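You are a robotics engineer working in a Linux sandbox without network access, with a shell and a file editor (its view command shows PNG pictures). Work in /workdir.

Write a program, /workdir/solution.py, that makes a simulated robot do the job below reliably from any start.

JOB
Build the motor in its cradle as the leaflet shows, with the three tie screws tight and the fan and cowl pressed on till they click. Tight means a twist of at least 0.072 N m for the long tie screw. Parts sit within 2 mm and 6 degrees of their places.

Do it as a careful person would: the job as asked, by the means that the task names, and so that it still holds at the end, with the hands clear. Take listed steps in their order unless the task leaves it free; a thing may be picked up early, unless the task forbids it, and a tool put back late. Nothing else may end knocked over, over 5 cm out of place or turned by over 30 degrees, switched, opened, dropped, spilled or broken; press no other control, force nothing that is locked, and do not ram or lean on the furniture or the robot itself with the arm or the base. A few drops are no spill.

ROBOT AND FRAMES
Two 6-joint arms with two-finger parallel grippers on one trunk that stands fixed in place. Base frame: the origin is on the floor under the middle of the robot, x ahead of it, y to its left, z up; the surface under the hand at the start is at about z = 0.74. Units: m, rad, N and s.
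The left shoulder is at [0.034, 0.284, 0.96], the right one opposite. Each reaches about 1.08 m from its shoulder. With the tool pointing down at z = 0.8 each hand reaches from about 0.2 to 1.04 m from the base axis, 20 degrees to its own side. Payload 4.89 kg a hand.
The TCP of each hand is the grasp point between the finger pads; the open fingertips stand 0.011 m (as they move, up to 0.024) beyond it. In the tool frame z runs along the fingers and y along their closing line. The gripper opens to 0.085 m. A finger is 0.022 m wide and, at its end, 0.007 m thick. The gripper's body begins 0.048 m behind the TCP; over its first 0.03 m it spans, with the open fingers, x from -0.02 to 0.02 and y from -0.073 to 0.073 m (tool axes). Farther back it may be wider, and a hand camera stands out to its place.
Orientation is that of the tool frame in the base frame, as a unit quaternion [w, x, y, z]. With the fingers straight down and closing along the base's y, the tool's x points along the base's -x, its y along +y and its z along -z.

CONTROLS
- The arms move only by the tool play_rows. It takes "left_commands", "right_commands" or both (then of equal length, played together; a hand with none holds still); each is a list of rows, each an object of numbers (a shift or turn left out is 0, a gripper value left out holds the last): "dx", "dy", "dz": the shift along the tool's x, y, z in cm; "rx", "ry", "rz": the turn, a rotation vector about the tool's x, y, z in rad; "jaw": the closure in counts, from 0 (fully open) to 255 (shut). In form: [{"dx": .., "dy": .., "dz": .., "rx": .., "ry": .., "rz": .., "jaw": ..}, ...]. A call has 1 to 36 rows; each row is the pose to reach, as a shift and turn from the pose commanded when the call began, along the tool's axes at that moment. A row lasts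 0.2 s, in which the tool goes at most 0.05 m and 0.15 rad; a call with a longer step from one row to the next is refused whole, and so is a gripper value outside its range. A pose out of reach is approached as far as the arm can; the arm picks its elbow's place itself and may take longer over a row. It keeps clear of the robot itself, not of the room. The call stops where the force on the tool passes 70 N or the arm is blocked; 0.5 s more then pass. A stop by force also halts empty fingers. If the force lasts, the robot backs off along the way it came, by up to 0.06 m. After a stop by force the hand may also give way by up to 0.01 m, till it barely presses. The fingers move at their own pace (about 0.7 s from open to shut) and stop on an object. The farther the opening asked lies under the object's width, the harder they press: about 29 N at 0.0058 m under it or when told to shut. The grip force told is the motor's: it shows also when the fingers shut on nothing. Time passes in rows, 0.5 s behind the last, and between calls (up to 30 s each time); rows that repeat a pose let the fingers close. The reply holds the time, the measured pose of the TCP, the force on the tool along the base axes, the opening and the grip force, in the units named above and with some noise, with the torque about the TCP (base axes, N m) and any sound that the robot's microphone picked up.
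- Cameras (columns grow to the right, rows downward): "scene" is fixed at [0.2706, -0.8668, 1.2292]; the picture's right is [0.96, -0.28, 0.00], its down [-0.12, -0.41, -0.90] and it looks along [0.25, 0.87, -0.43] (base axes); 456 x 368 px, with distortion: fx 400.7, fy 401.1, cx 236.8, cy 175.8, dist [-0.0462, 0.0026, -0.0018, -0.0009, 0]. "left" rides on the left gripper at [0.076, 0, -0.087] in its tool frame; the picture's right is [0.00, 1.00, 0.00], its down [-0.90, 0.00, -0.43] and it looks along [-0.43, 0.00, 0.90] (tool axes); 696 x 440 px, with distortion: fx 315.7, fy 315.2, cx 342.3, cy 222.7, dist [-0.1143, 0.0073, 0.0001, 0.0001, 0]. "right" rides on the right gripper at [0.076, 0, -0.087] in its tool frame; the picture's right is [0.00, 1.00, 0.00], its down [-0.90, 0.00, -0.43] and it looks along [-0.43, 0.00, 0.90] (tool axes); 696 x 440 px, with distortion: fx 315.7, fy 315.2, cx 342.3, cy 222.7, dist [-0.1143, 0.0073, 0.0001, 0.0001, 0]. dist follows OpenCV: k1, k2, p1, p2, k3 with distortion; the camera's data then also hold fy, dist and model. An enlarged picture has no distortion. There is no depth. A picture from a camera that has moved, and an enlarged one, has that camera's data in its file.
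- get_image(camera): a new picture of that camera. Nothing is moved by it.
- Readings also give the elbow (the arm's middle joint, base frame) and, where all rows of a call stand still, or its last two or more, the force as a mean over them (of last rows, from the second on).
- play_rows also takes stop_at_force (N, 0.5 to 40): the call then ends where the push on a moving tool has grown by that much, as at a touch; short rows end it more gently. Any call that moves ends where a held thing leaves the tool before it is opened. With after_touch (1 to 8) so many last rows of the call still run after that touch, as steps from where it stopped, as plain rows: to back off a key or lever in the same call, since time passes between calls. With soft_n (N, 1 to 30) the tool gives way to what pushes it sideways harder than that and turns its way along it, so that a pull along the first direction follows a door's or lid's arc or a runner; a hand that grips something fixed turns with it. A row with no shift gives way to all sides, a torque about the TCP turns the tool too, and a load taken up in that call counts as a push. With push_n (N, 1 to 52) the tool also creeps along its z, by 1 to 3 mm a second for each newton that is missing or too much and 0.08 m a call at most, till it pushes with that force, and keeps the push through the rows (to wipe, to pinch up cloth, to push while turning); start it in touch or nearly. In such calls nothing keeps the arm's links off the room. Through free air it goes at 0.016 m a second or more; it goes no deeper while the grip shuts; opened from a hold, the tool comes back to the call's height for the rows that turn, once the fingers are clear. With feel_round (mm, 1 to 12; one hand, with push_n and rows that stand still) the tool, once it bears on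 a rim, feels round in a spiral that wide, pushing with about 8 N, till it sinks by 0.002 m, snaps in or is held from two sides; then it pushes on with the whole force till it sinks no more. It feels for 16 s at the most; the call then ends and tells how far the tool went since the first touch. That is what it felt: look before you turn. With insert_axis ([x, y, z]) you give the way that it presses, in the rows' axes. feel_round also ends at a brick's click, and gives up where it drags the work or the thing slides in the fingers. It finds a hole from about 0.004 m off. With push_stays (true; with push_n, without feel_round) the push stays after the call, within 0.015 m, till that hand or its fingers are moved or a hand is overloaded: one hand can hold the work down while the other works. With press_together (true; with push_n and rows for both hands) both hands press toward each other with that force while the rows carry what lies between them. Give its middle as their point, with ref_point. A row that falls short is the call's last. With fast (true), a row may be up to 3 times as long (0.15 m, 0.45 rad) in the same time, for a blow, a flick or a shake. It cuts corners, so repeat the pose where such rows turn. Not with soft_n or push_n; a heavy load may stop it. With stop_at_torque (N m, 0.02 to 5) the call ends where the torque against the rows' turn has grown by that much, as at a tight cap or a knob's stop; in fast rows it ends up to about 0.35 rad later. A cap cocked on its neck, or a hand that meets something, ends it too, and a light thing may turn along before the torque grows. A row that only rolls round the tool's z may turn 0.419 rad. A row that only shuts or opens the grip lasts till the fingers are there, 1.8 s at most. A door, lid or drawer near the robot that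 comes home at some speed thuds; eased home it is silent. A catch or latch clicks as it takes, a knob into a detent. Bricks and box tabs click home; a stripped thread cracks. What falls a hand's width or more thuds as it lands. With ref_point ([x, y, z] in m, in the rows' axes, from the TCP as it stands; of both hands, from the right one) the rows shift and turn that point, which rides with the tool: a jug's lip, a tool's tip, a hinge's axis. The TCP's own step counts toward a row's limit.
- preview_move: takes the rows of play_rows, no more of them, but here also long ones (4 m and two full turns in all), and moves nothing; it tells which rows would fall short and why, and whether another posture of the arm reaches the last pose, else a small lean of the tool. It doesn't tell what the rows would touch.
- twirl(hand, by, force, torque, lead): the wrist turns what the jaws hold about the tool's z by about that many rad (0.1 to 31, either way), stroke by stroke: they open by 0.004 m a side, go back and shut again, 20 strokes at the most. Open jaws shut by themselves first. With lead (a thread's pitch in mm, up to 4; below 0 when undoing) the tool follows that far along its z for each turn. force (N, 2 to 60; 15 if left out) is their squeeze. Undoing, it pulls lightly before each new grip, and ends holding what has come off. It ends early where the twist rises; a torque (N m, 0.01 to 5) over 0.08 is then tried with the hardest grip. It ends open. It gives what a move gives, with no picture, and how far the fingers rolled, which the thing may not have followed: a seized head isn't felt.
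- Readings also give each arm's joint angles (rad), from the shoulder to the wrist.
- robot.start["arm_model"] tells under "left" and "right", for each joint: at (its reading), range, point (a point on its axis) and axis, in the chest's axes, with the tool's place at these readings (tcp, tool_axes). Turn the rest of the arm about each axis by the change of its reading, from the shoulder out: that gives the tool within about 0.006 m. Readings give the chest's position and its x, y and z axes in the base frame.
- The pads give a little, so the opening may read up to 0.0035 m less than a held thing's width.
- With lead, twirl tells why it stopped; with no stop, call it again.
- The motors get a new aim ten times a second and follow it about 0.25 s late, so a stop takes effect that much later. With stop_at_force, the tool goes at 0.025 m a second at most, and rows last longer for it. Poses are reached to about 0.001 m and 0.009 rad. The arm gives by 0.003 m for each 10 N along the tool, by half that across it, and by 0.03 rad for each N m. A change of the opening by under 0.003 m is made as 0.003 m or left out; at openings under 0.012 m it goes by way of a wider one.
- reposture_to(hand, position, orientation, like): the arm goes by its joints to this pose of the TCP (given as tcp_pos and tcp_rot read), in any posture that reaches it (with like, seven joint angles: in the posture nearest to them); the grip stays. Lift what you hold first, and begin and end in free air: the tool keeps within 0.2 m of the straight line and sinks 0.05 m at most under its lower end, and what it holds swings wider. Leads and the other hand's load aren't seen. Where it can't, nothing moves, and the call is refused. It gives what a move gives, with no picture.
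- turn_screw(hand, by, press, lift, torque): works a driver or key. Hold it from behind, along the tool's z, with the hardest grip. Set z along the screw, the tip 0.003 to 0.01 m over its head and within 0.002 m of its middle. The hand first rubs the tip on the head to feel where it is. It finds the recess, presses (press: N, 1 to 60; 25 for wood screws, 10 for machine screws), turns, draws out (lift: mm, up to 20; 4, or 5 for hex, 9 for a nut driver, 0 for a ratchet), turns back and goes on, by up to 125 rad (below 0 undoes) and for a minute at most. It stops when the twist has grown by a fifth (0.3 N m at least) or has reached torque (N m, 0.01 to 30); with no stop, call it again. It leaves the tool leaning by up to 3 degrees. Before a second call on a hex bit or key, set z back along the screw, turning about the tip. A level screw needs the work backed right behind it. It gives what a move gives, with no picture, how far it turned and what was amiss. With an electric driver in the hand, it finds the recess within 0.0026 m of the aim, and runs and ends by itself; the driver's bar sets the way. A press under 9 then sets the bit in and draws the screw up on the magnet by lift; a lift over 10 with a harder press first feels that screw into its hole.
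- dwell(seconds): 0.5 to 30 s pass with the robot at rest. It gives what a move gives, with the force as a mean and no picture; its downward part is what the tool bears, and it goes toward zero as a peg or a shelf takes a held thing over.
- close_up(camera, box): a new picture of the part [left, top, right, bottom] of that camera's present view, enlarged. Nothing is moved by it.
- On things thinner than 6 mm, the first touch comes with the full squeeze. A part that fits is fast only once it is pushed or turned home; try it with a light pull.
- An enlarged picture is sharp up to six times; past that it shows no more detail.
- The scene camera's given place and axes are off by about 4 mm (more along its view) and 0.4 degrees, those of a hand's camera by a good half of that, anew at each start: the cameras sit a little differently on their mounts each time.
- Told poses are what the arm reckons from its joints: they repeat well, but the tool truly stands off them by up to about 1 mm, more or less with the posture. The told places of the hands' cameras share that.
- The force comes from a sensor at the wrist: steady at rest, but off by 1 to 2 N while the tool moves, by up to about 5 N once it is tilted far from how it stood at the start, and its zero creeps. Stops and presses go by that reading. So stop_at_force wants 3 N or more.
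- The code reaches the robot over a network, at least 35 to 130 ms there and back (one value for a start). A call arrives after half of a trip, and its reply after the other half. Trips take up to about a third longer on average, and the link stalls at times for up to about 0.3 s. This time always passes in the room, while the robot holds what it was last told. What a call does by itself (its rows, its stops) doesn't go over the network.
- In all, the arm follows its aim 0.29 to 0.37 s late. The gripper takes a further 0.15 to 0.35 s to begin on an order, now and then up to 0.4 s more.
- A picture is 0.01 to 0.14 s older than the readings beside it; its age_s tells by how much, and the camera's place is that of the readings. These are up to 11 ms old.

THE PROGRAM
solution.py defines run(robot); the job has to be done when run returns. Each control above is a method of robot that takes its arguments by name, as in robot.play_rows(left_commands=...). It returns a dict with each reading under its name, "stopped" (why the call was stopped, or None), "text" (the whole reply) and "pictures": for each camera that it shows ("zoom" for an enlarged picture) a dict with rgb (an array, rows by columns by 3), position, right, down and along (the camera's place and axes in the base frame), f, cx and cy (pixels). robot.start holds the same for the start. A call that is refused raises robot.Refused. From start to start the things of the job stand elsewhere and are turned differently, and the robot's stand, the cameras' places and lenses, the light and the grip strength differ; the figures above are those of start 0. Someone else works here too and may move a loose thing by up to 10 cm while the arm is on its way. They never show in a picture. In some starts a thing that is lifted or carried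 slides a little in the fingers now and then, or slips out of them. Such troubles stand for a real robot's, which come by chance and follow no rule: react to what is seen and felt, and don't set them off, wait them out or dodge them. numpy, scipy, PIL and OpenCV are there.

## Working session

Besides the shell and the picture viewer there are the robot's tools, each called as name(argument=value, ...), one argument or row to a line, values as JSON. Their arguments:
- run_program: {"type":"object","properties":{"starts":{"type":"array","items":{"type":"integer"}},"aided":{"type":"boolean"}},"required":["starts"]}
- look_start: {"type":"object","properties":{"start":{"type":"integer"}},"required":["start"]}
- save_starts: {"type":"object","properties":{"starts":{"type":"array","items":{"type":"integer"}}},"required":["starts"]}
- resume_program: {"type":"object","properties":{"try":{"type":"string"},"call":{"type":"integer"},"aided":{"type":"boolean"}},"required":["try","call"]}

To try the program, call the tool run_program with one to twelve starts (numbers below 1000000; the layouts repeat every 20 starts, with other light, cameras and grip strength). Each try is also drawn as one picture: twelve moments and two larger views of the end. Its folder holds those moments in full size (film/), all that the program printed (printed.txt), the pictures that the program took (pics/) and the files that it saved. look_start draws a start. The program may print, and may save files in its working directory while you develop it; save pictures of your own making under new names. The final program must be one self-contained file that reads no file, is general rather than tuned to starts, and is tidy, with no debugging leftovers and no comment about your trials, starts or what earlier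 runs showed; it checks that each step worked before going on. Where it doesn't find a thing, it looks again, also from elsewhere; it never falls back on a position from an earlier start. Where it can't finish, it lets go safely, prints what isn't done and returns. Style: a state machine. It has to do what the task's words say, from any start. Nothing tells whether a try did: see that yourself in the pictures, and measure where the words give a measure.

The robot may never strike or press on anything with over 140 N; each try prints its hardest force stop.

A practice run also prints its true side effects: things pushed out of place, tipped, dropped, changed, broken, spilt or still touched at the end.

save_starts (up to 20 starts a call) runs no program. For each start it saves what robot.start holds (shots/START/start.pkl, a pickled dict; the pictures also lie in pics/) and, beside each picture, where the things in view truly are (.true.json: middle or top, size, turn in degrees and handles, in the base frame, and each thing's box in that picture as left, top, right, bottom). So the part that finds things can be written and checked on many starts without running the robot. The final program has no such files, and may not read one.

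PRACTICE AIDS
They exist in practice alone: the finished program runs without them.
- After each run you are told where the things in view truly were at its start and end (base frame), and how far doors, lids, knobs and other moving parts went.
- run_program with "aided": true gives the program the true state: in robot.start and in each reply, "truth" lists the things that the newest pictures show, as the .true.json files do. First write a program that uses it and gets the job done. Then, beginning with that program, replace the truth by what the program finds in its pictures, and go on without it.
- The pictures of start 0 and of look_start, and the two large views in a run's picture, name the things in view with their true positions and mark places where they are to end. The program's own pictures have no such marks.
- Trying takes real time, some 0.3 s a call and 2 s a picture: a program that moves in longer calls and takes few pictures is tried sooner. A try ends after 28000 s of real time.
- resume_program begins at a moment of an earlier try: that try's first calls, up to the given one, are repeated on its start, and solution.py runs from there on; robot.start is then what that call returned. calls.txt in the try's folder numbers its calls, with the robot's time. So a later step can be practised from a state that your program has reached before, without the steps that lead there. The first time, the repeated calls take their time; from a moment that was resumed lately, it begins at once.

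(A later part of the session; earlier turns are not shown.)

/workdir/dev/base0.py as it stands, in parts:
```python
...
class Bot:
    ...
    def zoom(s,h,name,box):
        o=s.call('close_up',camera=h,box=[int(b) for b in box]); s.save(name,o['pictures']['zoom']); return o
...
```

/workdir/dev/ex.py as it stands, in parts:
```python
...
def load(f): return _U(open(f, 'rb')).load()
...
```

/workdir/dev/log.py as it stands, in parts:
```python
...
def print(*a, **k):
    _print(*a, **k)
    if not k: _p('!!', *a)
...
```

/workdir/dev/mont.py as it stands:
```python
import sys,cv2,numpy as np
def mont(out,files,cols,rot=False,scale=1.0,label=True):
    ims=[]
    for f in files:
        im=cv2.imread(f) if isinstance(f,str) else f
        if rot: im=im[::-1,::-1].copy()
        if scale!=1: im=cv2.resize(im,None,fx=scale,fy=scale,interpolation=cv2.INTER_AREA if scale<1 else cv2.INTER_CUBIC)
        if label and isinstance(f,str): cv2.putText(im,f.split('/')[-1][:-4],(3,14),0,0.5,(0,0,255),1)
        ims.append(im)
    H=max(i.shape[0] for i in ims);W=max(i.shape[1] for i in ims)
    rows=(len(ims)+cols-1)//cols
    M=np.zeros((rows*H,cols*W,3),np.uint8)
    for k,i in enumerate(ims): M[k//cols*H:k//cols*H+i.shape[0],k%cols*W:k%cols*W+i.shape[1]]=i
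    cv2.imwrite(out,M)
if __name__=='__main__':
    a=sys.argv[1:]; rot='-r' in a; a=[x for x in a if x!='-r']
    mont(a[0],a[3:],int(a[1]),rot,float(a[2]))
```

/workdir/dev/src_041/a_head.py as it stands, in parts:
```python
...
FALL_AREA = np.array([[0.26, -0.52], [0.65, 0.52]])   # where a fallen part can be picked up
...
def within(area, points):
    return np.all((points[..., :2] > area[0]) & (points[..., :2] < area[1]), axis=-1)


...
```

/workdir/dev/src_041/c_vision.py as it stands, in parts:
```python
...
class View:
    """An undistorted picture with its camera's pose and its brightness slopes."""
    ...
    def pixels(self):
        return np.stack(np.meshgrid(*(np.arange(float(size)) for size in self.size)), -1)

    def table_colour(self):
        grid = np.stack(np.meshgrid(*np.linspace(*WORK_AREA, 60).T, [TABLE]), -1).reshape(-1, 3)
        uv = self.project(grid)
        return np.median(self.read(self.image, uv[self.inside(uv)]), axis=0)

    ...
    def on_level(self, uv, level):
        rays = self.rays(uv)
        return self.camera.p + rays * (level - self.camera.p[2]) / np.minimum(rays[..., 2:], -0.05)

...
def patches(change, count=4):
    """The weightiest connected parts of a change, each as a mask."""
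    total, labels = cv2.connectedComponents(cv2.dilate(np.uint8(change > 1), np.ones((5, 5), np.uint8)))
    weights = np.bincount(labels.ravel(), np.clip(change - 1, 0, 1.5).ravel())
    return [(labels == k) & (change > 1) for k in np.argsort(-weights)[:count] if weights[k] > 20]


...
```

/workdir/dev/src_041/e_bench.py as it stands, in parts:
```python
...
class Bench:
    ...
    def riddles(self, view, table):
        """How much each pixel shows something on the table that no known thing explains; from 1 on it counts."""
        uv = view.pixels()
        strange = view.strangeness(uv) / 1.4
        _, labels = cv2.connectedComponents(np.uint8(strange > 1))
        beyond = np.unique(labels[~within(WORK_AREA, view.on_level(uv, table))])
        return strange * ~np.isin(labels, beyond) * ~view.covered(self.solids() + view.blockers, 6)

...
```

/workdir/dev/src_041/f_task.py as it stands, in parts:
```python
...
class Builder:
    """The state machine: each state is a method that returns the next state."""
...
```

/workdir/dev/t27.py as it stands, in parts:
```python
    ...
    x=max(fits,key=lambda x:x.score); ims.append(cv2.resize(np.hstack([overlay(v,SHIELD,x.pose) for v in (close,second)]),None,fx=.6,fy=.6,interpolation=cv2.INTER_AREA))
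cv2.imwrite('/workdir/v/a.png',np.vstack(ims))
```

```bash
cd /workdir; sed -n '/== search end shield/,$p' runs/041_start6/log.txt | cut -c1-220 | head -40; cat dev/log.py; cat dev/ex.py
```

```text
== search end shield  (call 198, t 358)
  #199 t359 r play_rows n4  -> (454.0 23.9 265.0) h39.6 lean(-0.2 -0.1) F[0.8, -0.8, -0.9] M[0.12, 0.13, -0.02] w50.0 g0 
  #200 t362 r play_rows n5  -> (470.1 37.5 211.0) h39.2 lean(-0.1 -0.0) F[0.6, -0.1, -0.5] M[0.01, 0.12, 0.0] w85.2 g0 
   change m037 [3801, 144, 113]
  preview every row is in reach
  #208 t384 r play_rows n10  -> (257.4 -42.0 198.4) h69.6 lean(0.1 -0.2) F[1.7, 0.0, -0.1] M[0.01, 0.27, -0.01] w85.2 g0 
   exam m038 0.06 at (272.5 20.7 30.3) tilt 90 truth off [ 4 41 12] t180 y42
  #210 t394 r play_rows n12  -> (463.9 25.1 286.2) h-0.2 lean(-0.1 0.0) F[0.2, -0.6, -1.0] M[0.08, 0.06, -0.01] w85.2 g0 
   change m039 [4992]
  #218 t407 r play_rows n12  -> (359.6 -239.8 379.9) h-0.1 lean(-0.1 0.0) F[0.9, -0.1, -0.2] M[0.01, 0.17, -0.03] w85.2 g0 
   change m040 []
  #225 t417 r play_rows n13  -> (379.8 -579.9 380.4) h-0.1 lean(-0.1 0.0) F[0.9, -0.5, -0.3] M[0.07, 0.14, -0.03] w85.2 g0 
  #226 t421 l play_rows n13  -> (359.9 239.8 379.4) h-0.1 lean(0.0 0.1) F[-0.2, 0.3, -0.2] M[-0.03, -0.03, 0.01] w85.2 g0 
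   change m041 []
  #233 t429 l play_rows n6  -> (450.8 199.7 399.8) h-0.1 lean(0.0 0.1) F[-0.3, 0.1, -0.2] M[-0.02, -0.07, 0.01] w85.2 g0 
   change m042 []
  #238 t439 l play_rows n15  -> (380.6 579.8 380.1) h-0.1 lean(0.0 0.1) F[-0.7, -0.9, 0.4] M[0.15, -0.12, -0.01] w85.2 g0 
  #239 t442 r play_rows n15  -> (449.6 -199.6 399.7) h-0.1 lean(-0.1 0.0) F[0.2, -0.8, -0.4] M[0.09, 0.04, 0.0] w85.2 g0 
   change m043 []
  #244 t450 r play_rows n9  -> (399.7 -380.2 360.2) h-0.1 lean(0.2 -0.2) F[0.8, -0.3, -0.8] M[0.04, 0.14, 0.0] w85.2 g0 
   change m044 []
  #249 t457 r play_rows n9  -> (380.2 -579.7 379.9) h-0.1 lean(0.2 -0.2) F[0.4, -0.5, -0.5] M[0.07, 0.08, 0.0] w85.2 g0 
  #250 t460 l play_rows n9  -> (400.1 379.2 360.0) h-0.1 lean(0.0 0.1) F[-1.0, 0.8, -0.1] M[-0.11, -0.15, -0.01] w85.2 g0 
   change m045 []
  #256 t469 l play_rows n12  -> (400.6 79.6 360.1) h-0.1 lean(0.0 0.1) F[-0.5, -0.1, 0.0] M[0.01, -0.1, 0.0] w85.2 g0 
   change m046 []
  #262 t478 l play_rows n18  -> (379.7 580.0 379.4) h-0.1 lean(0.0 0.1) F[-0.6, -0.2, 0.5] M[0.05, -0.1, 0.0] w85.2 g0 
  #263 t483 r play_rows n18  -> (399.3 -79.8 360.5) h-0.1 lean(0.2 -0.2) F[0.7, -0.4, -0.2] M[0.07, 0.11, -0.02] w85.2 g0 
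   change m047 []
!! the end shield isn't to be found; trying again
== search end shield  (call 269, t 483)
  #270 t492 r play_rows n5  -> (399.1 -80.0 420.5) h-0.1 lean(0.2 -0.2) F[0.5, -0.4, -1.1] M[0.06, 0.07, -0.02] w85.2 g0 
  #271 t495 r play_rows n11  -> (469.5 38.1 211.5) h39.2 lean(-0.1 -0.0) F[1.1, -0.4, -0.5] M[0.05, 0.17, 0.0] w85.2 g0 
   change m048 [3910, 132, 104]
  preview every row is in reach
  #279 t520 r play_rows n10  -> (257.4 -37.4 200.3) h70.2 lean(0.0 0.2) F[0.9, -0.4, -0.7] M[0.06, 0.16, -0.01] w85.2 g0 
   exam m049 0.07 at (274.0 19.4 28.1) tilt 105 truth off [ 6 39 10] t180 y42
  #281 t529 r play_rows n12  -> (355.3 -63.2 286.4) h-0.0 lean(-0.2 0.2) F[0.8, -0.3, -0.1] M[0.04, 0.13, -0.01] w85.2 g0 
   change m050 []
  #286 t535 r play_rows n9  -> (360.3 -240.2 379.9) h0.1 lean(0.1 0.1) F[-0.3, -0.8, -0.8] M[0.12, -0.03, -0.02] w85.2 g0 


# ===== development logging (not part of the final file)
import pickle as _pk, os as _os, time as _time, traceback as _tb, re as _re
np.set_printoptions(precision=2, suppress=True, linewidth=200)
_S = {'n': 0, 'b': None, 'calls': 0, 't': 0, 'truth': None}
_LOG = open('log.txt', 'w')
def _p(*a):
    print(*a, file=_LOG); _LOG.flush()
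_print = print
def print(*a, **k):
    _print(*a, **k)
    if not k: _p('!!', *a)
def _f(p):
    return '(%.1f %.1f %.1f)' % tuple((np.asarray(p) - [0, 0, 0.74]) * 1000)
def _tv(pose):
    return '(%.1f %.1f)' % (pose.R[0, 2] / DEG, pose.R[1, 2] / DEG)
_KNOWN = {}
def _truth(things):
    things = things['things'] if isinstance(things, dict) else things
    for t in things:
        name = t['name'].split()[-1]; c = np.array(t['centre']); old = _KNOWN.setdefault(name, [])
        if any(norm(c - o[0]) < 0.0016 and abs(t.get('tilt', 0) - o[1]) < 2 and abs(wrap(t['yaw'] - o[2], 360)) < 3 for o in old): continue
        many = {'bearing': 2, 'screw': 3}.get(name, 1)
        if len(old) >= many and _S['calls'] > 2: _p('     truth', name, '(%.0f %.0f %.0f)' % tuple((c - [0, 0, .74]) * 1000), 'yaw', t['yaw'], 'tilt', t.get('tilt'))
        old.append((c, t.get('tilt', 0), t['yaw']))
        if many == 1: del old[:-1]
class _Robot:
    def __init__(s, r): s.r = r; s.start = r.start; s.Refused = r.Refused
    def __getattr__(s, name):
        def call(**k):
            _S['calls'] += 1
            try: rep = getattr(s.r, name)(**k)
            except s.r.Refused as e:
                _p('  #%d %s REFUSED %s' % (_S['calls'], name, e)); raise
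            _S['t'] = rep.get('time_s', _S['t'])
            if rep.get('truth'): _truth(rep['truth']); _S['truth'] = rep['truth']
            if name in ('close_up', 'get_image', 'preview_move'):
                if name == 'preview_move': _p('  preview', rep['text'][:200])
                return rep
            side = k.get('hand') or ('left' if 'left_commands' in k else 'right' if 'right_commands' in k else _S['b'].arm.side)
            rows = k.get(side + '_commands', [])
            opt = {a: b for a, b in k.items() if 'commands' not in a and a != 'hand'}
            w, x, y, z = rep[side + '_tcp_rot']; P = Pose(rep[side + '_tcp_pos'], Rotation.from_quat([x, y, z, w]).as_matrix())
            extra = [l for l in rep['text'].split('\n') if not _re.match(r'(time_s|left_|right_|chest|truth|left joints|right joints)', l) and l.strip()]
            _p('  #%d t%.0f %s %s n%d %s -> %s h%.1f lean%s F%s M%s w%.1f g%.0f %s' % (_S['calls'], _S['t'], side[0], name, len(rows), opt or '', _f(P.p), heading(P) / DEG, _tv(P),
               rep[side + '_wrist_force'], rep[side + '_moment'], rep[side + '_gripper_width'] * 1000, rep[side + '_finger_force'], ' | '.join(extra)[:600]))
            return rep
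        return call
def _draw(view, shape, fit, guess, blockers, tag):
    im = np.clip(view.image, 0, 255).astype(np.uint8)[:, :, ::-1].copy()
    for u, v in Outline(view, shape, fit.pose, blockers, spacing=7).uv: cv2.circle(im, (int(round(u)), int(round(v))), 1, (0, 0, 255), -1)
    _S['n'] += 1; name = 'm%03d_%s_%s.jpg' % (_S['n'], tag, shape.name.split()[-1])
    cv2.putText(im, '%.2f' % fit.score, (3, 32), 0, 0.6, (255, 0, 0), 2); cv2.imwrite(name, im); return name
_match = match
def match(view, shape, guess, spread, blockers=(), *a, **k):
    fit = _match(view, shape, guess, spread, blockers, *a, **k)
    import sys
    who = sys._getframe(1).f_code.co_name
    if who == 'check_hold': _S['holds'] = _S.get('holds', 0) + 1
    if who not in ('sightings', 'calibrated', 'hunt', 'confirmed', 'examine'):
        name = _draw(view, shape, fit, guess, blockers, _S.get('state', ''))
        _pk.dump(dict(call=view.call, camera=(view.camera.p, view.camera.R), shape=shape.name, guess=(guess.p, guess.R), fit=(fit.pose.p, fit.pose.R), spread=spread, tint=view.tint,
                      tool=view.tool, opening=view.opening, blockers=[(s.name, p.p, p.R) for s, p in [*blockers, *view.blockers[1:]]], who=who, pic=view.pic), open(name[:-4] + '.pkl', 'wb'))
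        _p('   fit %s %s score %.2f at %s yaw %.1f tilt %s moved %s dyaw %.1f' % (name[:4], shape.name, fit.score, _f(fit.pose.p), fit.pose.yaw / DEG, _tv(fit.pose), (fit.pose.p - guess.p) * 1000, wrap(fit.pose.yaw - guess.yaw) / DEG), who)
    return fit
_picture = Arm.picture
def _pic(self, box):
    v = _picture(self, box); v.call = _S['calls']; v.tool = (self.pose.p, self.pose.R); v.opening = self.opening; return v
Arm.picture = _pic
_vinit = View.__init__
def _vi(self, picture, *a):
    _vinit(self, picture, *a); self.pic = dict(picture); self.pic['rgb'] = cv2.imencode('.jpg', np.ascontiguousarray(picture['rgb']), [1, 97])[1]
View.__init__ = _vi
def _wrap(name):
    f = getattr(Builder, name)
    def g(self, *a, **k):
        _S['state'] = name
        _p('== %s %s  (call %d, t %.0f)' % (name, self.todo[0].shape.name if self.todo else '', _S['calls'], _S['t']))
        if name in ('choose', 'aim_driver', 'search', 'present', 'carry'): _save(self, name)
        if STOP(self, name): return None
        r = f(self, *a, **k)
        if name == 'survey': _p('   ', [(t.shape.name, _f(t.pose.p), round(t.worth, 2)) for t in self.bench.loose])
        if name == 'calibrate': _p('   ', [(s, a.mount.p * 1000, turn_vector(a.mount.R) * 1000, a.table) for s, a in self.arms.items()])
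        if self.hold: _p('    hold', self.hold.p * 1000, _tv(self.hold))
        return r
    g.__name__ = name; setattr(Builder, name, g)
_NAMES = {id(v): k for k, v in globals().items() if isinstance(v, Shape)}
View.__getstate__ = lambda s: dict(pic=s.pic, camera=s.camera, tint=s.tint, opening=s.opening, tool=s.tool)
def _vset(s, d):
    pic = dict(d['pic']); pic['rgb'] = cv2.imdecode(pic['rgb'], 1); s.__init__(pic, None, d['tint']); s.camera = d['camera']; s.opening = d['opening']; s.tool = d['tool']; s.blockers = [(fingers(s.opening), Pose(*s.tool))]
View.__setstate__ = _vset
class _P(_pk.Pickler):
    def persistent_id(s, o):
        if isinstance(o, Shape) and id(o) in _NAMES: return ('shape', _NAMES[id(o)])
        if isinstance(o, Step): return ('step', STEPS.index(o))
        if isinstance(o, _Robot): return ('robot', 0)
        if isinstance(o, Grasp): return ('grasp', [g for s in STEPS for g in (s.top, *s.sides)].index(o))
        if isinstance(o, type) and o.__name__ in globals() and globals()[o.__name__] is o and o is not Rotation: return ('class', o.__name__)
class _U(_pk.Unpickler):
    def persistent_load(s, i): return {'shape': globals().get, 'class': globals().get, 'step': STEPS.__getitem__, 'grasp': [g for s in STEPS for g in (s.top, *s.sides)].__getitem__, 'robot': lambda _: _S['robot']}[i[0]](i[1])
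def _save(b, name):
    _P(open('s%03d_%s.pkl' % (_S['calls'], name), 'wb')).dump({k: v for k, v in b.__dict__.items() if not callable(v) or k == 'robot'})
for _n in ('survey calibrate choose sight locate grip carry insert press check finish tighten aim_driver set_down give_up search present offer take_back').split():
    if hasattr(Builder, _n): _wrap(_n)
def _true(shape, near):
    th = _S['truth'] or []; th = th['things'] if isinstance(th, dict) else th
    c = [t for t in th if t['name'].split()[-1] == shape.name.split()[-1]]
    if not c: return 'no truth'
    t = min(c, key=lambda t: norm(near - t['centre'])); return 'truth off %s t%d y%d' % (((near - t['centre']) / MM).round().astype(int), t['tilt'], t['yaw'])
_examine = Builder.examine
def _ex(self, view, change):
    _S['n'] += 1; im = np.clip(view.image, 0, 255).astype(np.uint8)[:, :, ::-1].copy()
    for k, p in enumerate(patches(change, 3)): im[p] = im[p] * 0.5 + np.array([(0, 0, 127), (0, 127, 0), (127, 0, 0)][k])
    cv2.imwrite('m%03d_change.jpg' % _S['n'], im); _p('   change m%03d' % _S['n'], [int(p.sum()) for p in patches(change, 3)])
    _S['views'] = []; shape = self.thing.shape
    for fit in _examine(self, view, change):
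        ims = []; _S['n'] += 1
        for v in _S['views'][-2:]:
            im = np.clip(v.image, 0, 255).astype(np.uint8)[:, :, ::-1].copy()
            for u, w in Outline(v, shape, fit.pose, self.bench.solids(), spacing=7).uv: cv2.circle(im, (int(round(u)), int(round(w))), 1, (0, 0, 255), -1)
            cv2.putText(im, '%.2f' % fit.score, (3, 32), 0, 0.8, (255, 0, 0), 2); ims.append(cv2.resize(im, (696, 440)))
        cv2.imwrite('m%03d_examine_%s.jpg' % (_S['n'], shape.name.split()[-1]), np.hstack(ims))
        _P(open('m%03d_examine.pkl' % _S['n'], 'wb')).dump(dict(view=view, views=_S['views'], change=np.float16(change), fit=fit, shape=shape, solids=self.bench.solids(), truth=_S['truth'], before=self.before[2]))
        _p('   exam m%03d %.2f at %s tilt %.0f %s' % (_S['n'], fit.score, _f(fit.pose.at(shape.middle)), fit.pose.tilt / DEG, _true(shape, fit.pose.at(shape.middle))))
        yield fit
Builder.examine = _ex
_look = Arm.look
def _lk(self, *a, **k):
    v = _look(self, *a, **k); _S.setdefault('views', []).append(v); del _S['views'][:-12]; return v
Arm.look = _lk
_grip = Builder.grip
def _gr(self):
    t = self.thing
    if not t.waits: _p('   astray %s %s y%.0f l%.0f at %s tilt %.0f %s' % (self.arm.side, 'top' if self.grasp is self.step.top else self.step.sides.index(self.grasp), self.approach[0] / DEG, self.approach[1] / DEG, _f(t.pose.at(t.shape.middle)), t.pose.tilt / DEG, _true(t.shape, t.pose.at(t.shape.middle))))
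    return _grip(self)
_gr.__name__ = 'grip'; Builder.grip = _gr
def run(robot):
    robot = _S['robot'] = _Robot(robot)
    global START
    START = ([n for n, k in globals().get('KEYS', {}).items() if norm(np.r_[robot.start['left_tcp_pos'], robot.start['right_tcp_pos']] - k) < 0.002] + [-1])[0]
    if robot.start.get('truth'): _truth(robot.start['truth'])
    try:
        if RESUME:
            b = Builder.__new__(Builder); b.__dict__ = _U(open(RESUME, 'rb')).load(); _S['b'] = b
            name = _os.path.basename(RESUME)[:-4]; _S['calls'] = int(name[1:].split('_')[0])
            first = getattr(b, name.split('_', 1)[1])
            if 'HOOK' in globals(): first = HOOK(b) or first
            b.survey = first
        else:
            b = _S['b'] = Builder(robot)
            if 'SETUP' in globals(): SETUP(b)
        b.run()
    except Exception:
        _p(_tb.format_exc()); print(_tb.format_exc()[-600:])
    print('calls', _S['calls'], 't', _S['t'], 'todo', [s.shape.name for s in b.todo])
"""loads the pickles that log.py saves for examine"""
import sys, pickle as _pk, glob
sys.path.insert(0, '/workdir/dev')
for _f in sorted(glob.glob('/workdir/src/[a-z]_*.py')): exec(compile(open(_f).read(), _f, 'exec'))
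def _vset(s, d):
    pic = dict(d['pic']); pic['rgb'] = cv2.imdecode(pic['rgb'], 1); s.__init__(pic, None, d['tint']); s.rgb = pic['rgb']; s.camera = d['camera']; s.opening = d['opening']; s.tool = d['tool']; s.blockers = [(fingers(s.opening), Pose(*s.tool))]
View.__setstate__ = _vset
class _U(_pk.Unpickler):
    def persistent_load(s, i): return {'shape': globals().get, 'class': globals().get, 'step': STEPS.__getitem__, 'grasp': [g for s in STEPS for g in (s.top, *s.sides)].__getitem__, 'robot': lambda _: None}[i[0]](i[1])
def load(f): return _U(open(f, 'rb')).load()
def overlay(v, shape, pose, blockers=()):
    im = v.rgb[:, :, ::-1].copy()
    for u, w in Outline(v, shape, pose, blockers, spacing=6).uv: cv2.circle(im, (int(round(u)), int(round(w))), 1, (0, 0, 255), -1)
    return cv2.resize(im, (696, 440))
def truth_of(r):
    th = r['truth']; th = th['things'] if isinstance(th, dict) else th
    return [t for t in th if t['name'].split()[-1] == r['shape'].name.split()[-1]]
np.set_printoptions(precision=3, suppress=True, linewidth=200)
```

```bash
cd /workdir; ls runs/041_start6/pics | sed -n '60,100p' | tr '\n' ' '; sed -n 205,222p runs/041_start6/calls.txt | cut -c1-200; cat runs/041_start6/pics/$(ls runs/041_start6/pics | grep zoom | grep json | grep -v true | head -1)
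```

```text
071_zoom.png 079_zoom.json 079_zoom.png 084_zoom.json 084_zoom.png 085_zoom.json 085_zoom.png 087_zoom.json 087_zoom.png 089_zoom.json 089_zoom.png 104_zoom.json 104_zoom.png 106_zoom.json 106_zoom.png 108_zoom.json 108_zoom.png 110_zoom.json 110_zoom.png 117_zoom.json 117_zoom.png 132_zoom.json 132_zoom.png 136_zoom.json 136_zoom.png 137_zoom.json 137_zoom.png 139_zoom.json 139_zoom.png 141_zoom.json 141_zoom.png 148_zoom.json 148_zoom.png 156_zoom.json 156_zoom.png 159_zoom.json 159_zoom.png 160_zoom.json 160_zoom.png 163_zoom.json 163_zoom.png 205 366.2 s close_up
206 366.3 s close_up
207 381.0 s preview_move
208 383.8 s play_rows
209 383.8 s close_up
210 394.4 s play_rows
211 394.5 s close_up
212 395.1 s close_up
213 396.2 s close_up
214 398.0 s close_up
215 399.4 s close_up
216 402.2 s close_up
217 403.5 s close_up
218 406.7 s play_rows
219 406.8 s close_up
220 407.5 s close_up
221 408.5 s close_up
222 409.9 s close_up
{"position": [0.2839, 0.2391, 1.2072], "right": [0.0006, 1.0, -0.0], "down": [0.9019, -0.0006, 0.4319], "along": [0.4319, -0.0003, -0.9019], "f": 403.0, "cx": 348.7, "cy": 339.0, "age_s": 0.081}
```

```bash
cd /workdir; ls runs/041_start6/pics | grep -E "^(20|21|22)" | tr '\n' ' '; cat > dev/t42.py <<'EOF'
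from ex import *
import json
from PIL import Image
R='/workdir/runs/041_start6/'
b=Builder.__new__(Builder); b.__dict__=load(R+'s198_search.pkl')
def pic(n,arm):
    j=json.load(open(R+'pics/%03d_zoom.json'%n)); j['rgb']=np.array(Image.open(R+'pics/%03d_zoom.png'%n).convert('RGB'))
    v=View(j,arm.mount,arm.tint); v.rgb=j['rgb']; return v
ims=[]
for n in (211,217,219):
    try: v=pic(n,b.arm)
    except Exception as e: print(n,e); continue
    v.tint=v.table_colour(); r=b.bench.riddles(v,.74); w=within(FALL_AREA,v.on_level(v.pixels(),.74))
    im=v.rgb[:,:,::-1].copy(); im[~w]//=2; im[r>1]=(0,0,255); ims.append(im); print(n,[p.sum() for p in patches(r*w,3)], v.on_level([348,0],.74))
cv2.imwrite('/workdir/v/a.png',np.hstack(ims))
EOF
cd dev; OMP_NUM_THREADS=1 python3 t42.py
```

```text
217_zoom.json 217_zoom.png 222_zoom.json 222_zoom.png 223_zoom.json 223_zoom.png 225_zoom.json 225_zoom.png 227_zoom.json 227_zoom.png 211 [Errno 2] No such file or directory: '/workdir/runs/041_start6/pics/211_zoom.json'
217 [np.int64(4100), np.int64(215), np.int64(272)] [0.451 0.024 0.74 ]
219 [Errno 2] No such file or directory: '/workdir/runs/041_start6/pics/219_zoom.json'
```

```bash
cd /workdir; python3 dev/mont.py v/b.png 2 1 v/a.png runs/041_start6/m039_change.jpg; cat runs/041_start6/pics/217_zoom.json
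```

```text
{"position": [0.3812, 0.0229, 1.0109], "right": [0.0025, 1.0, 0.0015], "down": [0.9019, -0.0029, 0.4319], "along": [0.4319, 0.0003, -0.9019], "f": 1292.5, "cx": 332.2, "cy": 235.9, "age_s": 0.09}
```

View /workdir/v/b.png

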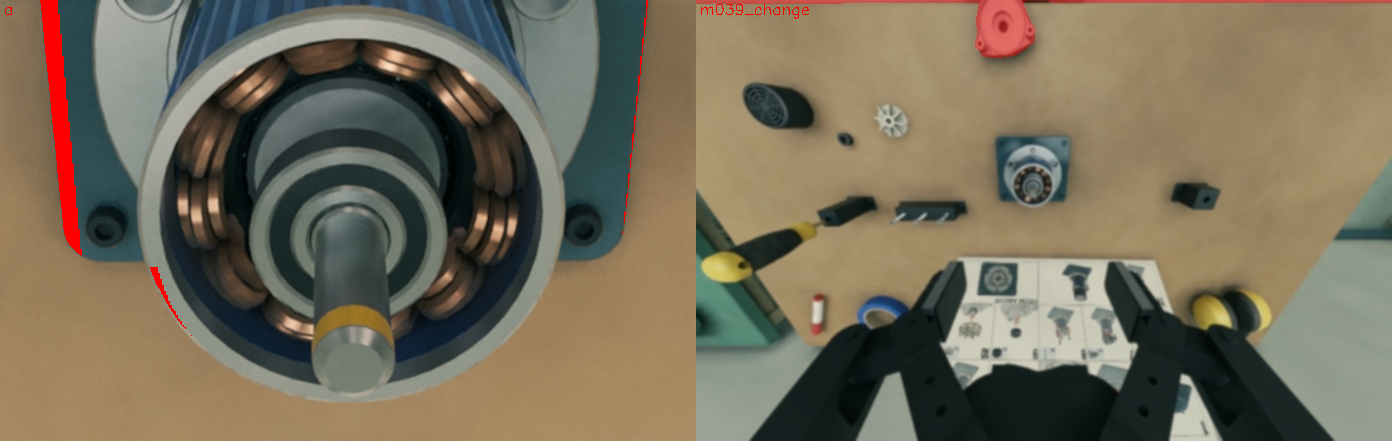

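```bash
cd /workdir; python3 - <<'EOF'
import json,glob
for f in sorted(glob.glob('runs/041_start6/pics/*zoom.json')):
    j=json.load(open(f))
    if j['position'][2]>1.09: print(f[-13:],j['position'],j['f'],j['cx'],j['cy'])
EOF
ls runs/041_start6/pics | wc -l
```

```text
002_zoom.json [0.2839, 0.2391, 1.2072] 403.0 348.7 339.0
003_zoom.json [0.284, 0.239, 1.2073] 208.4 335.1 224.8
005_zoom.json [0.284, 0.239, 1.2073] 371.3 349.6 318.7
006_zoom.json [0.284, 0.239, 1.2073] 1505.6 1516.6 121.5
007_zoom.json [0.284, 0.239, 1.2073] 1799.4 815.0 -207.6
009_zoom.json [0.284, 0.239, 1.2073] 1849.3 331.5 -219.0
013_zoom.json [0.2839, -0.2402, 1.2075] 403.0 348.7 339.0
014_zoom.json [0.284, -0.2402, 1.2075] 208.4 335.1 224.8
172_zoom.json [0.3797, 0.0243, 1.0956] 612.8 339.8 131.7
248_zoom.json [0.388, 0.025, 1.1143] 208.4 335.1 224.8
249_zoom.json [0.3879, 0.0249, 1.1143] 403.0 348.7 339.0
250_zoom.json [0.3879, 0.0249, 1.1143] 208.4 335.1 224.8
251_zoom.json [0.3879, 0.0249, 1.1143] 967.5 324.3 21.6
252_zoom.json [0.3879, 0.0249, 1.1143] 1588.4 579.5 1216.0
253_zoom.json [0.3879, 0.0249, 1.1143] 1629.1 -612.5 -128.6
255_zoom.json [0.3879, 0.0249, 1.1143] 1597.2 547.5 1220.2
257_zoom.json [0.2839, -0.2399, 1.2077] 208.4 335.1 224.8
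258_zoom.json [0.284, -0.2399, 1.2077] 403.0 348.7 339.0
259_zoom.json [0.2839, -0.2399, 1.2077] 208.4 335.1 224.8
260_zoom.json [0.2839, -0.2399, 1.2077] 361.6 349.6 313.7
261_zoom.json [0.284, -0.2399, 1.2077] 1503.9 -754.1 -145.4
262_zoom.json [0.284, -0.2399, 1.2077] 1799.4 -133.4 -202.1
265_zoom.json [0.2843, 0.239, 1.2069] 208.4 335.1 224.8
266_zoom.json [0.2848, 0.2386, 1.2069] 403.0 348.7 339.0
267_zoom.json [0.2848, 0.2386, 1.2069] 208.4 335.1 224.8
268_zoom.json [0.2848, 0.2386, 1.2069] 361.6 351.4 313.7
270_zoom.json [0.2848, 0.2386, 1.2069] 1516.3 536.3 -141.1
271_zoom.json [0.285, 0.2388, 1.2071] 1576.6 1366.3 -159.0
273_zoom.json [0.375, 0.199, 1.2272] 208.4 335.1 224.8
274_zoom.json [0.3749, 0.199, 1.2272] 403.0 348.7 339.0
275_zoom.json [0.3749, 0.199, 1.2272] 208.4 335.1 224.8
276_zoom.json [0.3749, 0.199, 1.2272] 1353.0 1124.3 1110.0
279_zoom.json [0.3736, -0.2001, 1.2276] 208.4 335.1 224.8
280_zoom.json [0.3735, -0.2002, 1.2276] 403.0 348.7 339.0
281_zoom.json [0.3735, -0.2002, 1.2276] 208.4 335.1 224.8
282_zoom.json [0.3735, -0.2002, 1.2276] 1401.1 -355.7 1130.9
285_zoom.json [0.3237, -0.3801, 1.1878] 208.4 335.1 224.8
286_zoom.json [0.3237, -0.38, 1.1878] 403.0 348.7 339.0
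287_zoom.json [0.3237, -0.38, 1.1878] 208.4 335.1 224.8
288_zoom.json [0.3237, -0.38, 1.1878] 1525.7 -743.4 -114.6
291_zoom.json [0.3241, 0.3786, 1.1875] 208.4 335.1 224.8
292_zoom.json [0.3241, 0.3787, 1.1875] 403.0 348.7 339.0
293_zoom.json [0.3241, 0.3787, 1.1875] 208.4 335.1 224.8
294_zoom.json [0.3241, 0.3787, 1.1875] 1513.9 1447.3 -115.9
295_zoom.json [0.3241, 0.3787, 1.1875] 1810.6 817.5 -180.4
297_zoom.json [0.3247, 0.079, 1.1874] 208.4 335.1 224.8
298_zoom.json [0.3247, 0.0791, 1.1875] 403.0 348.7 339.0
299_zoom.json [0.3247, 0.0791, 1.1875] 208.4 335.1 224.8
300_zoom.json [0.3247, 0.0791, 1.1875] 366.5 350.5 316.5
301_zoom.json [0.3247, 0.0791, 1.1874] 920.7 338.1 20.0
305_zoom.json [0.3229, -0.0798, 1.1882] 208.4 335.1 224.8
306_zoom.json [0.3228, -0.0799, 1.1882] 403.0 348.7 339.0
307_zoom.json [0.3229, -0.0799, 1.1882] 208.4 335.1 224.8
308_zoom.json [0.3229, -0.0799, 1.1882] 366.5 350.5 315.8
309_zoom.json [0.3229, -0.0799, 1.1882] 1410.2 165.9 -77.4
310_zoom.json [0.3229, -0.0799, 1.1882] 1585.7 -670.3 -133.5
324_zoom.json [0.2797, -0.0643, 1.1144] 208.4 335.1 224.8
325_zoom.json [0.2796, -0.0643, 1.1143] 403.0 348.7 339.0
326_zoom.json [0.2796, -0.0643, 1.1143] 208.4 335.1 224.8
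327_zoom.json [0.2796, -0.0644, 1.1143] 358.0 351.4 311.1
329_zoom.json [0.2841, -0.2408, 1.2075] 208.4 335.1 224.8
330_zoom.json [0.2842, -0.2408, 1.2075] 403.0 348.7 339.0
331_zoom.json [0.2842, -0.2408, 1.2075] 208.4 335.1 224.8
332_zoom.json [0.2842, -0.2408, 1.2075] 362.6 350.5 313.9
333_zoom.json [0.2842, -0.2408, 1.2075] 1505.6 -755.0 -143.1
334_zoom.json [0.2842, -0.2408, 1.2075] 1777.3 -127.4 -194.2
338_zoom.json [0.2842, 0.2395, 1.2077] 208.4 335.1 224.8
339_zoom.json [0.2842, 0.2396, 1.2077] 403.0 348.7 339.0
340_zoom.json [0.2842, 0.2396, 1.2077] 208.4 335.1 224.8
341_zoom.json [0.2842, 0.2396, 1.2077] 362.6 348.6 313.7
342_zoom.json [0.2842, 0.2396, 1.2077] 1482.6 536.9 -128.9
343_zoom.json [0.2842, 0.2396, 1.2077] 1580.3 1362.2 -153.9
345_zoom.json [0.3746, 0.2001, 1.2272] 208.4 335.1 224.8
346_zoom.json [0.3745, 0.2001, 1.2273] 403.0 348.7 339.0
347_zoom.json [0.3745, 0.2001, 1.2273] 208.4 335.1 224.8
348_zoom.json [0.3745, 0.2001, 1.2273] 1353.0 1124.3 1110.0
351_zoom.json [0.3741, -0.2001, 1.2276] 208.4 335.1 224.8
352_zoom.json [0.3741, -0.2002, 1.2276] 403.0 348.7 339.0
353_zoom.json [0.374, -0.2002, 1.2276] 208.4 335.1 224.8
354_zoom.json [0.3741, -0.2002, 1.2276] 1398.9 -359.5 1129.8
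356_zoom.json [0.3242, -0.3805, 1.188] 208.4 335.1 224.8
357_zoom.json [0.3243, -0.3805, 1.188] 403.0 348.7 339.0
358_zoom.json [0.3243, -0.3805, 1.188] 208.4 335.1 224.8
360_zoom.json [0.3243, -0.3805, 1.188] 1530.8 -741.2 -112.6
363_zoom.json [0.3241, 0.3793, 1.1872] 208.4 335.1 224.8
364_zoom.json [0.3241, 0.3794, 1.1872] 403.0 348.7 339.0
365_zoom.json [0.3241, 0.3794, 1.1872] 208.4 335.1 224.8
366_zoom.json [0.3241, 0.3794, 1.1872] 1518.9 1445.1 -111.2
367_zoom.json [0.3241, 0.3794, 1.1872] 1806.9 816.5 -173.5
369_zoom.json [0.3244, 0.0792, 1.1875] 208.4 335.1 224.8
370_zoom.json [0.3244, 0.0793, 1.1876] 403.0 348.7 339.0
371_zoom.json [0.3244, 0.0793, 1.1876] 208.4 335.1 224.8
372_zoom.json [0.3244, 0.0793, 1.1876] 367.5 349.6 316.6
373_zoom.json [0.3244, 0.0793, 1.1876] 913.9 336.5 22.6
376_zoom.json [0.3237, -0.0807, 1.1872] 208.4 335.1 224.8
377_zoom.json [0.3237, -0.0808, 1.1872] 403.0 348.7 339.0
378_zoom.json [0.3237, -0.0808, 1.1872] 208.4 335.1 224.8
379_zoom.json [0.3237, -0.0808, 1.1872] 366.5 350.5 315.8
381_zoom.json [0.3237, -0.0808, 1.1872] 1394.4 177.2 -80.9
382_zoom.json [0.3237, -0.0808, 1.1872] 1587.6 -666.2 -139.1
395_zoom.json [0.2787, -0.0639, 1.114] 208.4 335.1 224.8
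396_zoom.json [0.2788, -0.064, 1.114] 403.0 348.7 339.0
397_zoom.json [0.2787, -0.064, 1.114] 208.4 335.1 224.8
398_zoom.json [0.2787, -0.064, 1.114] 358.0 351.4 311.1
400_zoom.json [0.2835, -0.2401, 1.208] 208.4 335.1 224.8
401_zoom.json [0.2836, -0.2401, 1.208] 403.0 348.7 339.0
402_zoom.json [0.2836, -0.2401, 1.208] 208.4 335.1 224.8
403_zoom.json [0.2836, -0.2401, 1.208] 361.6 351.4 313.7
404_zoom.json [0.2836, -0.2401, 1.208] 1510.5 -752.1 -138.6
405_zoom.json [0.2836, -0.2401, 1.208] 1803.1 -134.4 -197.0
408_zoom.json [0.2836, 0.2391, 1.2074] 208.4 335.1 224.8
409_zoom.json [0.2837, 0.2392, 1.2074] 403.0 348.7 339.0
410_zoom.json [0.2837, 0.2392, 1.2073] 208.4 335.1 224.8
411_zoom.json [0.2837, 0.2392, 1.2073] 361.6 349.6 313.7
412_zoom.json [0.2837, 0.2392, 1.2073] 1500.6 536.6 -135.0
413_zoom.json [0.2837, 0.2392, 1.2073] 1580.3 1362.2 -153.9
415_zoom.json [0.3747, 0.199, 1.227] 208.4 335.1 224.8
416_zoom.json [0.3747, 0.199, 1.2271] 403.0 348.7 339.0
417_zoom.json [0.3746, 0.199, 1.2271] 208.4 335.1 224.8
418_zoom.json [0.3746, 0.199, 1.2271] 1353.0 1124.3 1110.0
422_zoom.json [0.3737, -0.1999, 1.2275] 208.4 335.1 224.8
423_zoom.json [0.3737, -0.2, 1.2275] 403.0 348.7 339.0
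424_zoom.json [0.3737, -0.2, 1.2275] 208.4 335.1 224.8
425_zoom.json [0.3737, -0.2, 1.2275] 1398.9 -359.5 1129.8
427_zoom.json [0.324, -0.3798, 1.1882] 208.4 335.1 224.8
428_zoom.json [0.3241, -0.3798, 1.1882] 403.0 348.7 339.0
429_zoom.json [0.3241, -0.3798, 1.1882] 208.4 335.1 224.8
430_zoom.json [0.3241, -0.3798, 1.1882] 1525.7 -743.4 -114.6
433_zoom.json [0.3238, 0.3796, 1.1879] 208.4 335.1 224.8
434_zoom.json [0.3238, 0.3797, 1.188] 403.0 348.7 339.0
435_zoom.json [0.3238, 0.3797, 1.188] 208.4 335.1 224.8
436_zoom.json [0.3238, 0.3797, 1.188] 1513.9 1447.3 -115.9
437_zoom.json [0.3238, 0.3797, 1.188] 1806.9 822.4 -180.0
439_zoom.json [0.3243, 0.0795, 1.1875] 208.4 335.1 224.8
440_zoom.json [0.3243, 0.0797, 1.1875] 403.0 348.7 339.0
441_zoom.json [0.3243, 0.0796, 1.1875] 208.4 335.1 224.8
442_zoom.json [0.3243, 0.0796, 1.1875] 367.5 349.6 316.6
443_zoom.json [0.3243, 0.0796, 1.1875] 920.7 339.7 20.0
447_zoom.json [0.3234, -0.0807, 1.1881] 208.4 335.1 224.8
448_zoom.json [0.3235, -0.0809, 1.1881] 403.0 348.7 339.0
449_zoom.json [0.3235, -0.0809, 1.1881] 208.4 335.1 224.8
450_zoom.json [0.3235, -0.0809, 1.1881] 366.5 350.5 315.8
451_zoom.json [0.3235, -0.0809, 1.1881] 1394.4 172.9 -80.9
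452_zoom.json [0.3235, -0.0809, 1.1881] 1582.0 -668.8 -143.5
436
```

```bash
cd /workdir/dev; sed -i 's/(211,217,219)/(248,257,297)/' t42.py; OMP_NUM_THREADS=1 python3 t42.py; cd ..; cp runs/041_start6/pics/251_zoom.png v/c.png; cp runs/041_start6/pics/255_zoom.png v/d.png; python3 dev/mont.py v/b.png 1 1 v/a.png; ls runs/041_start6/pics | grep -E "^25"
```

```text
248 [np.int64(1561)] [0.233 0.04  0.74 ]
257 [] [ 0.092 -0.221  0.74 ]
297 [] [0.141 0.097 0.74 ]
250_zoom.json
250_zoom.png
251_zoom.json
251_zoom.png
252_zoom.json
252_zoom.png
253_zoom.json
253_zoom.png
255_zoom.json
255_zoom.png
257_zoom.json
257_zoom.png
258_zoom.json
258_zoom.png
259_zoom.json
259_zoom.png
```

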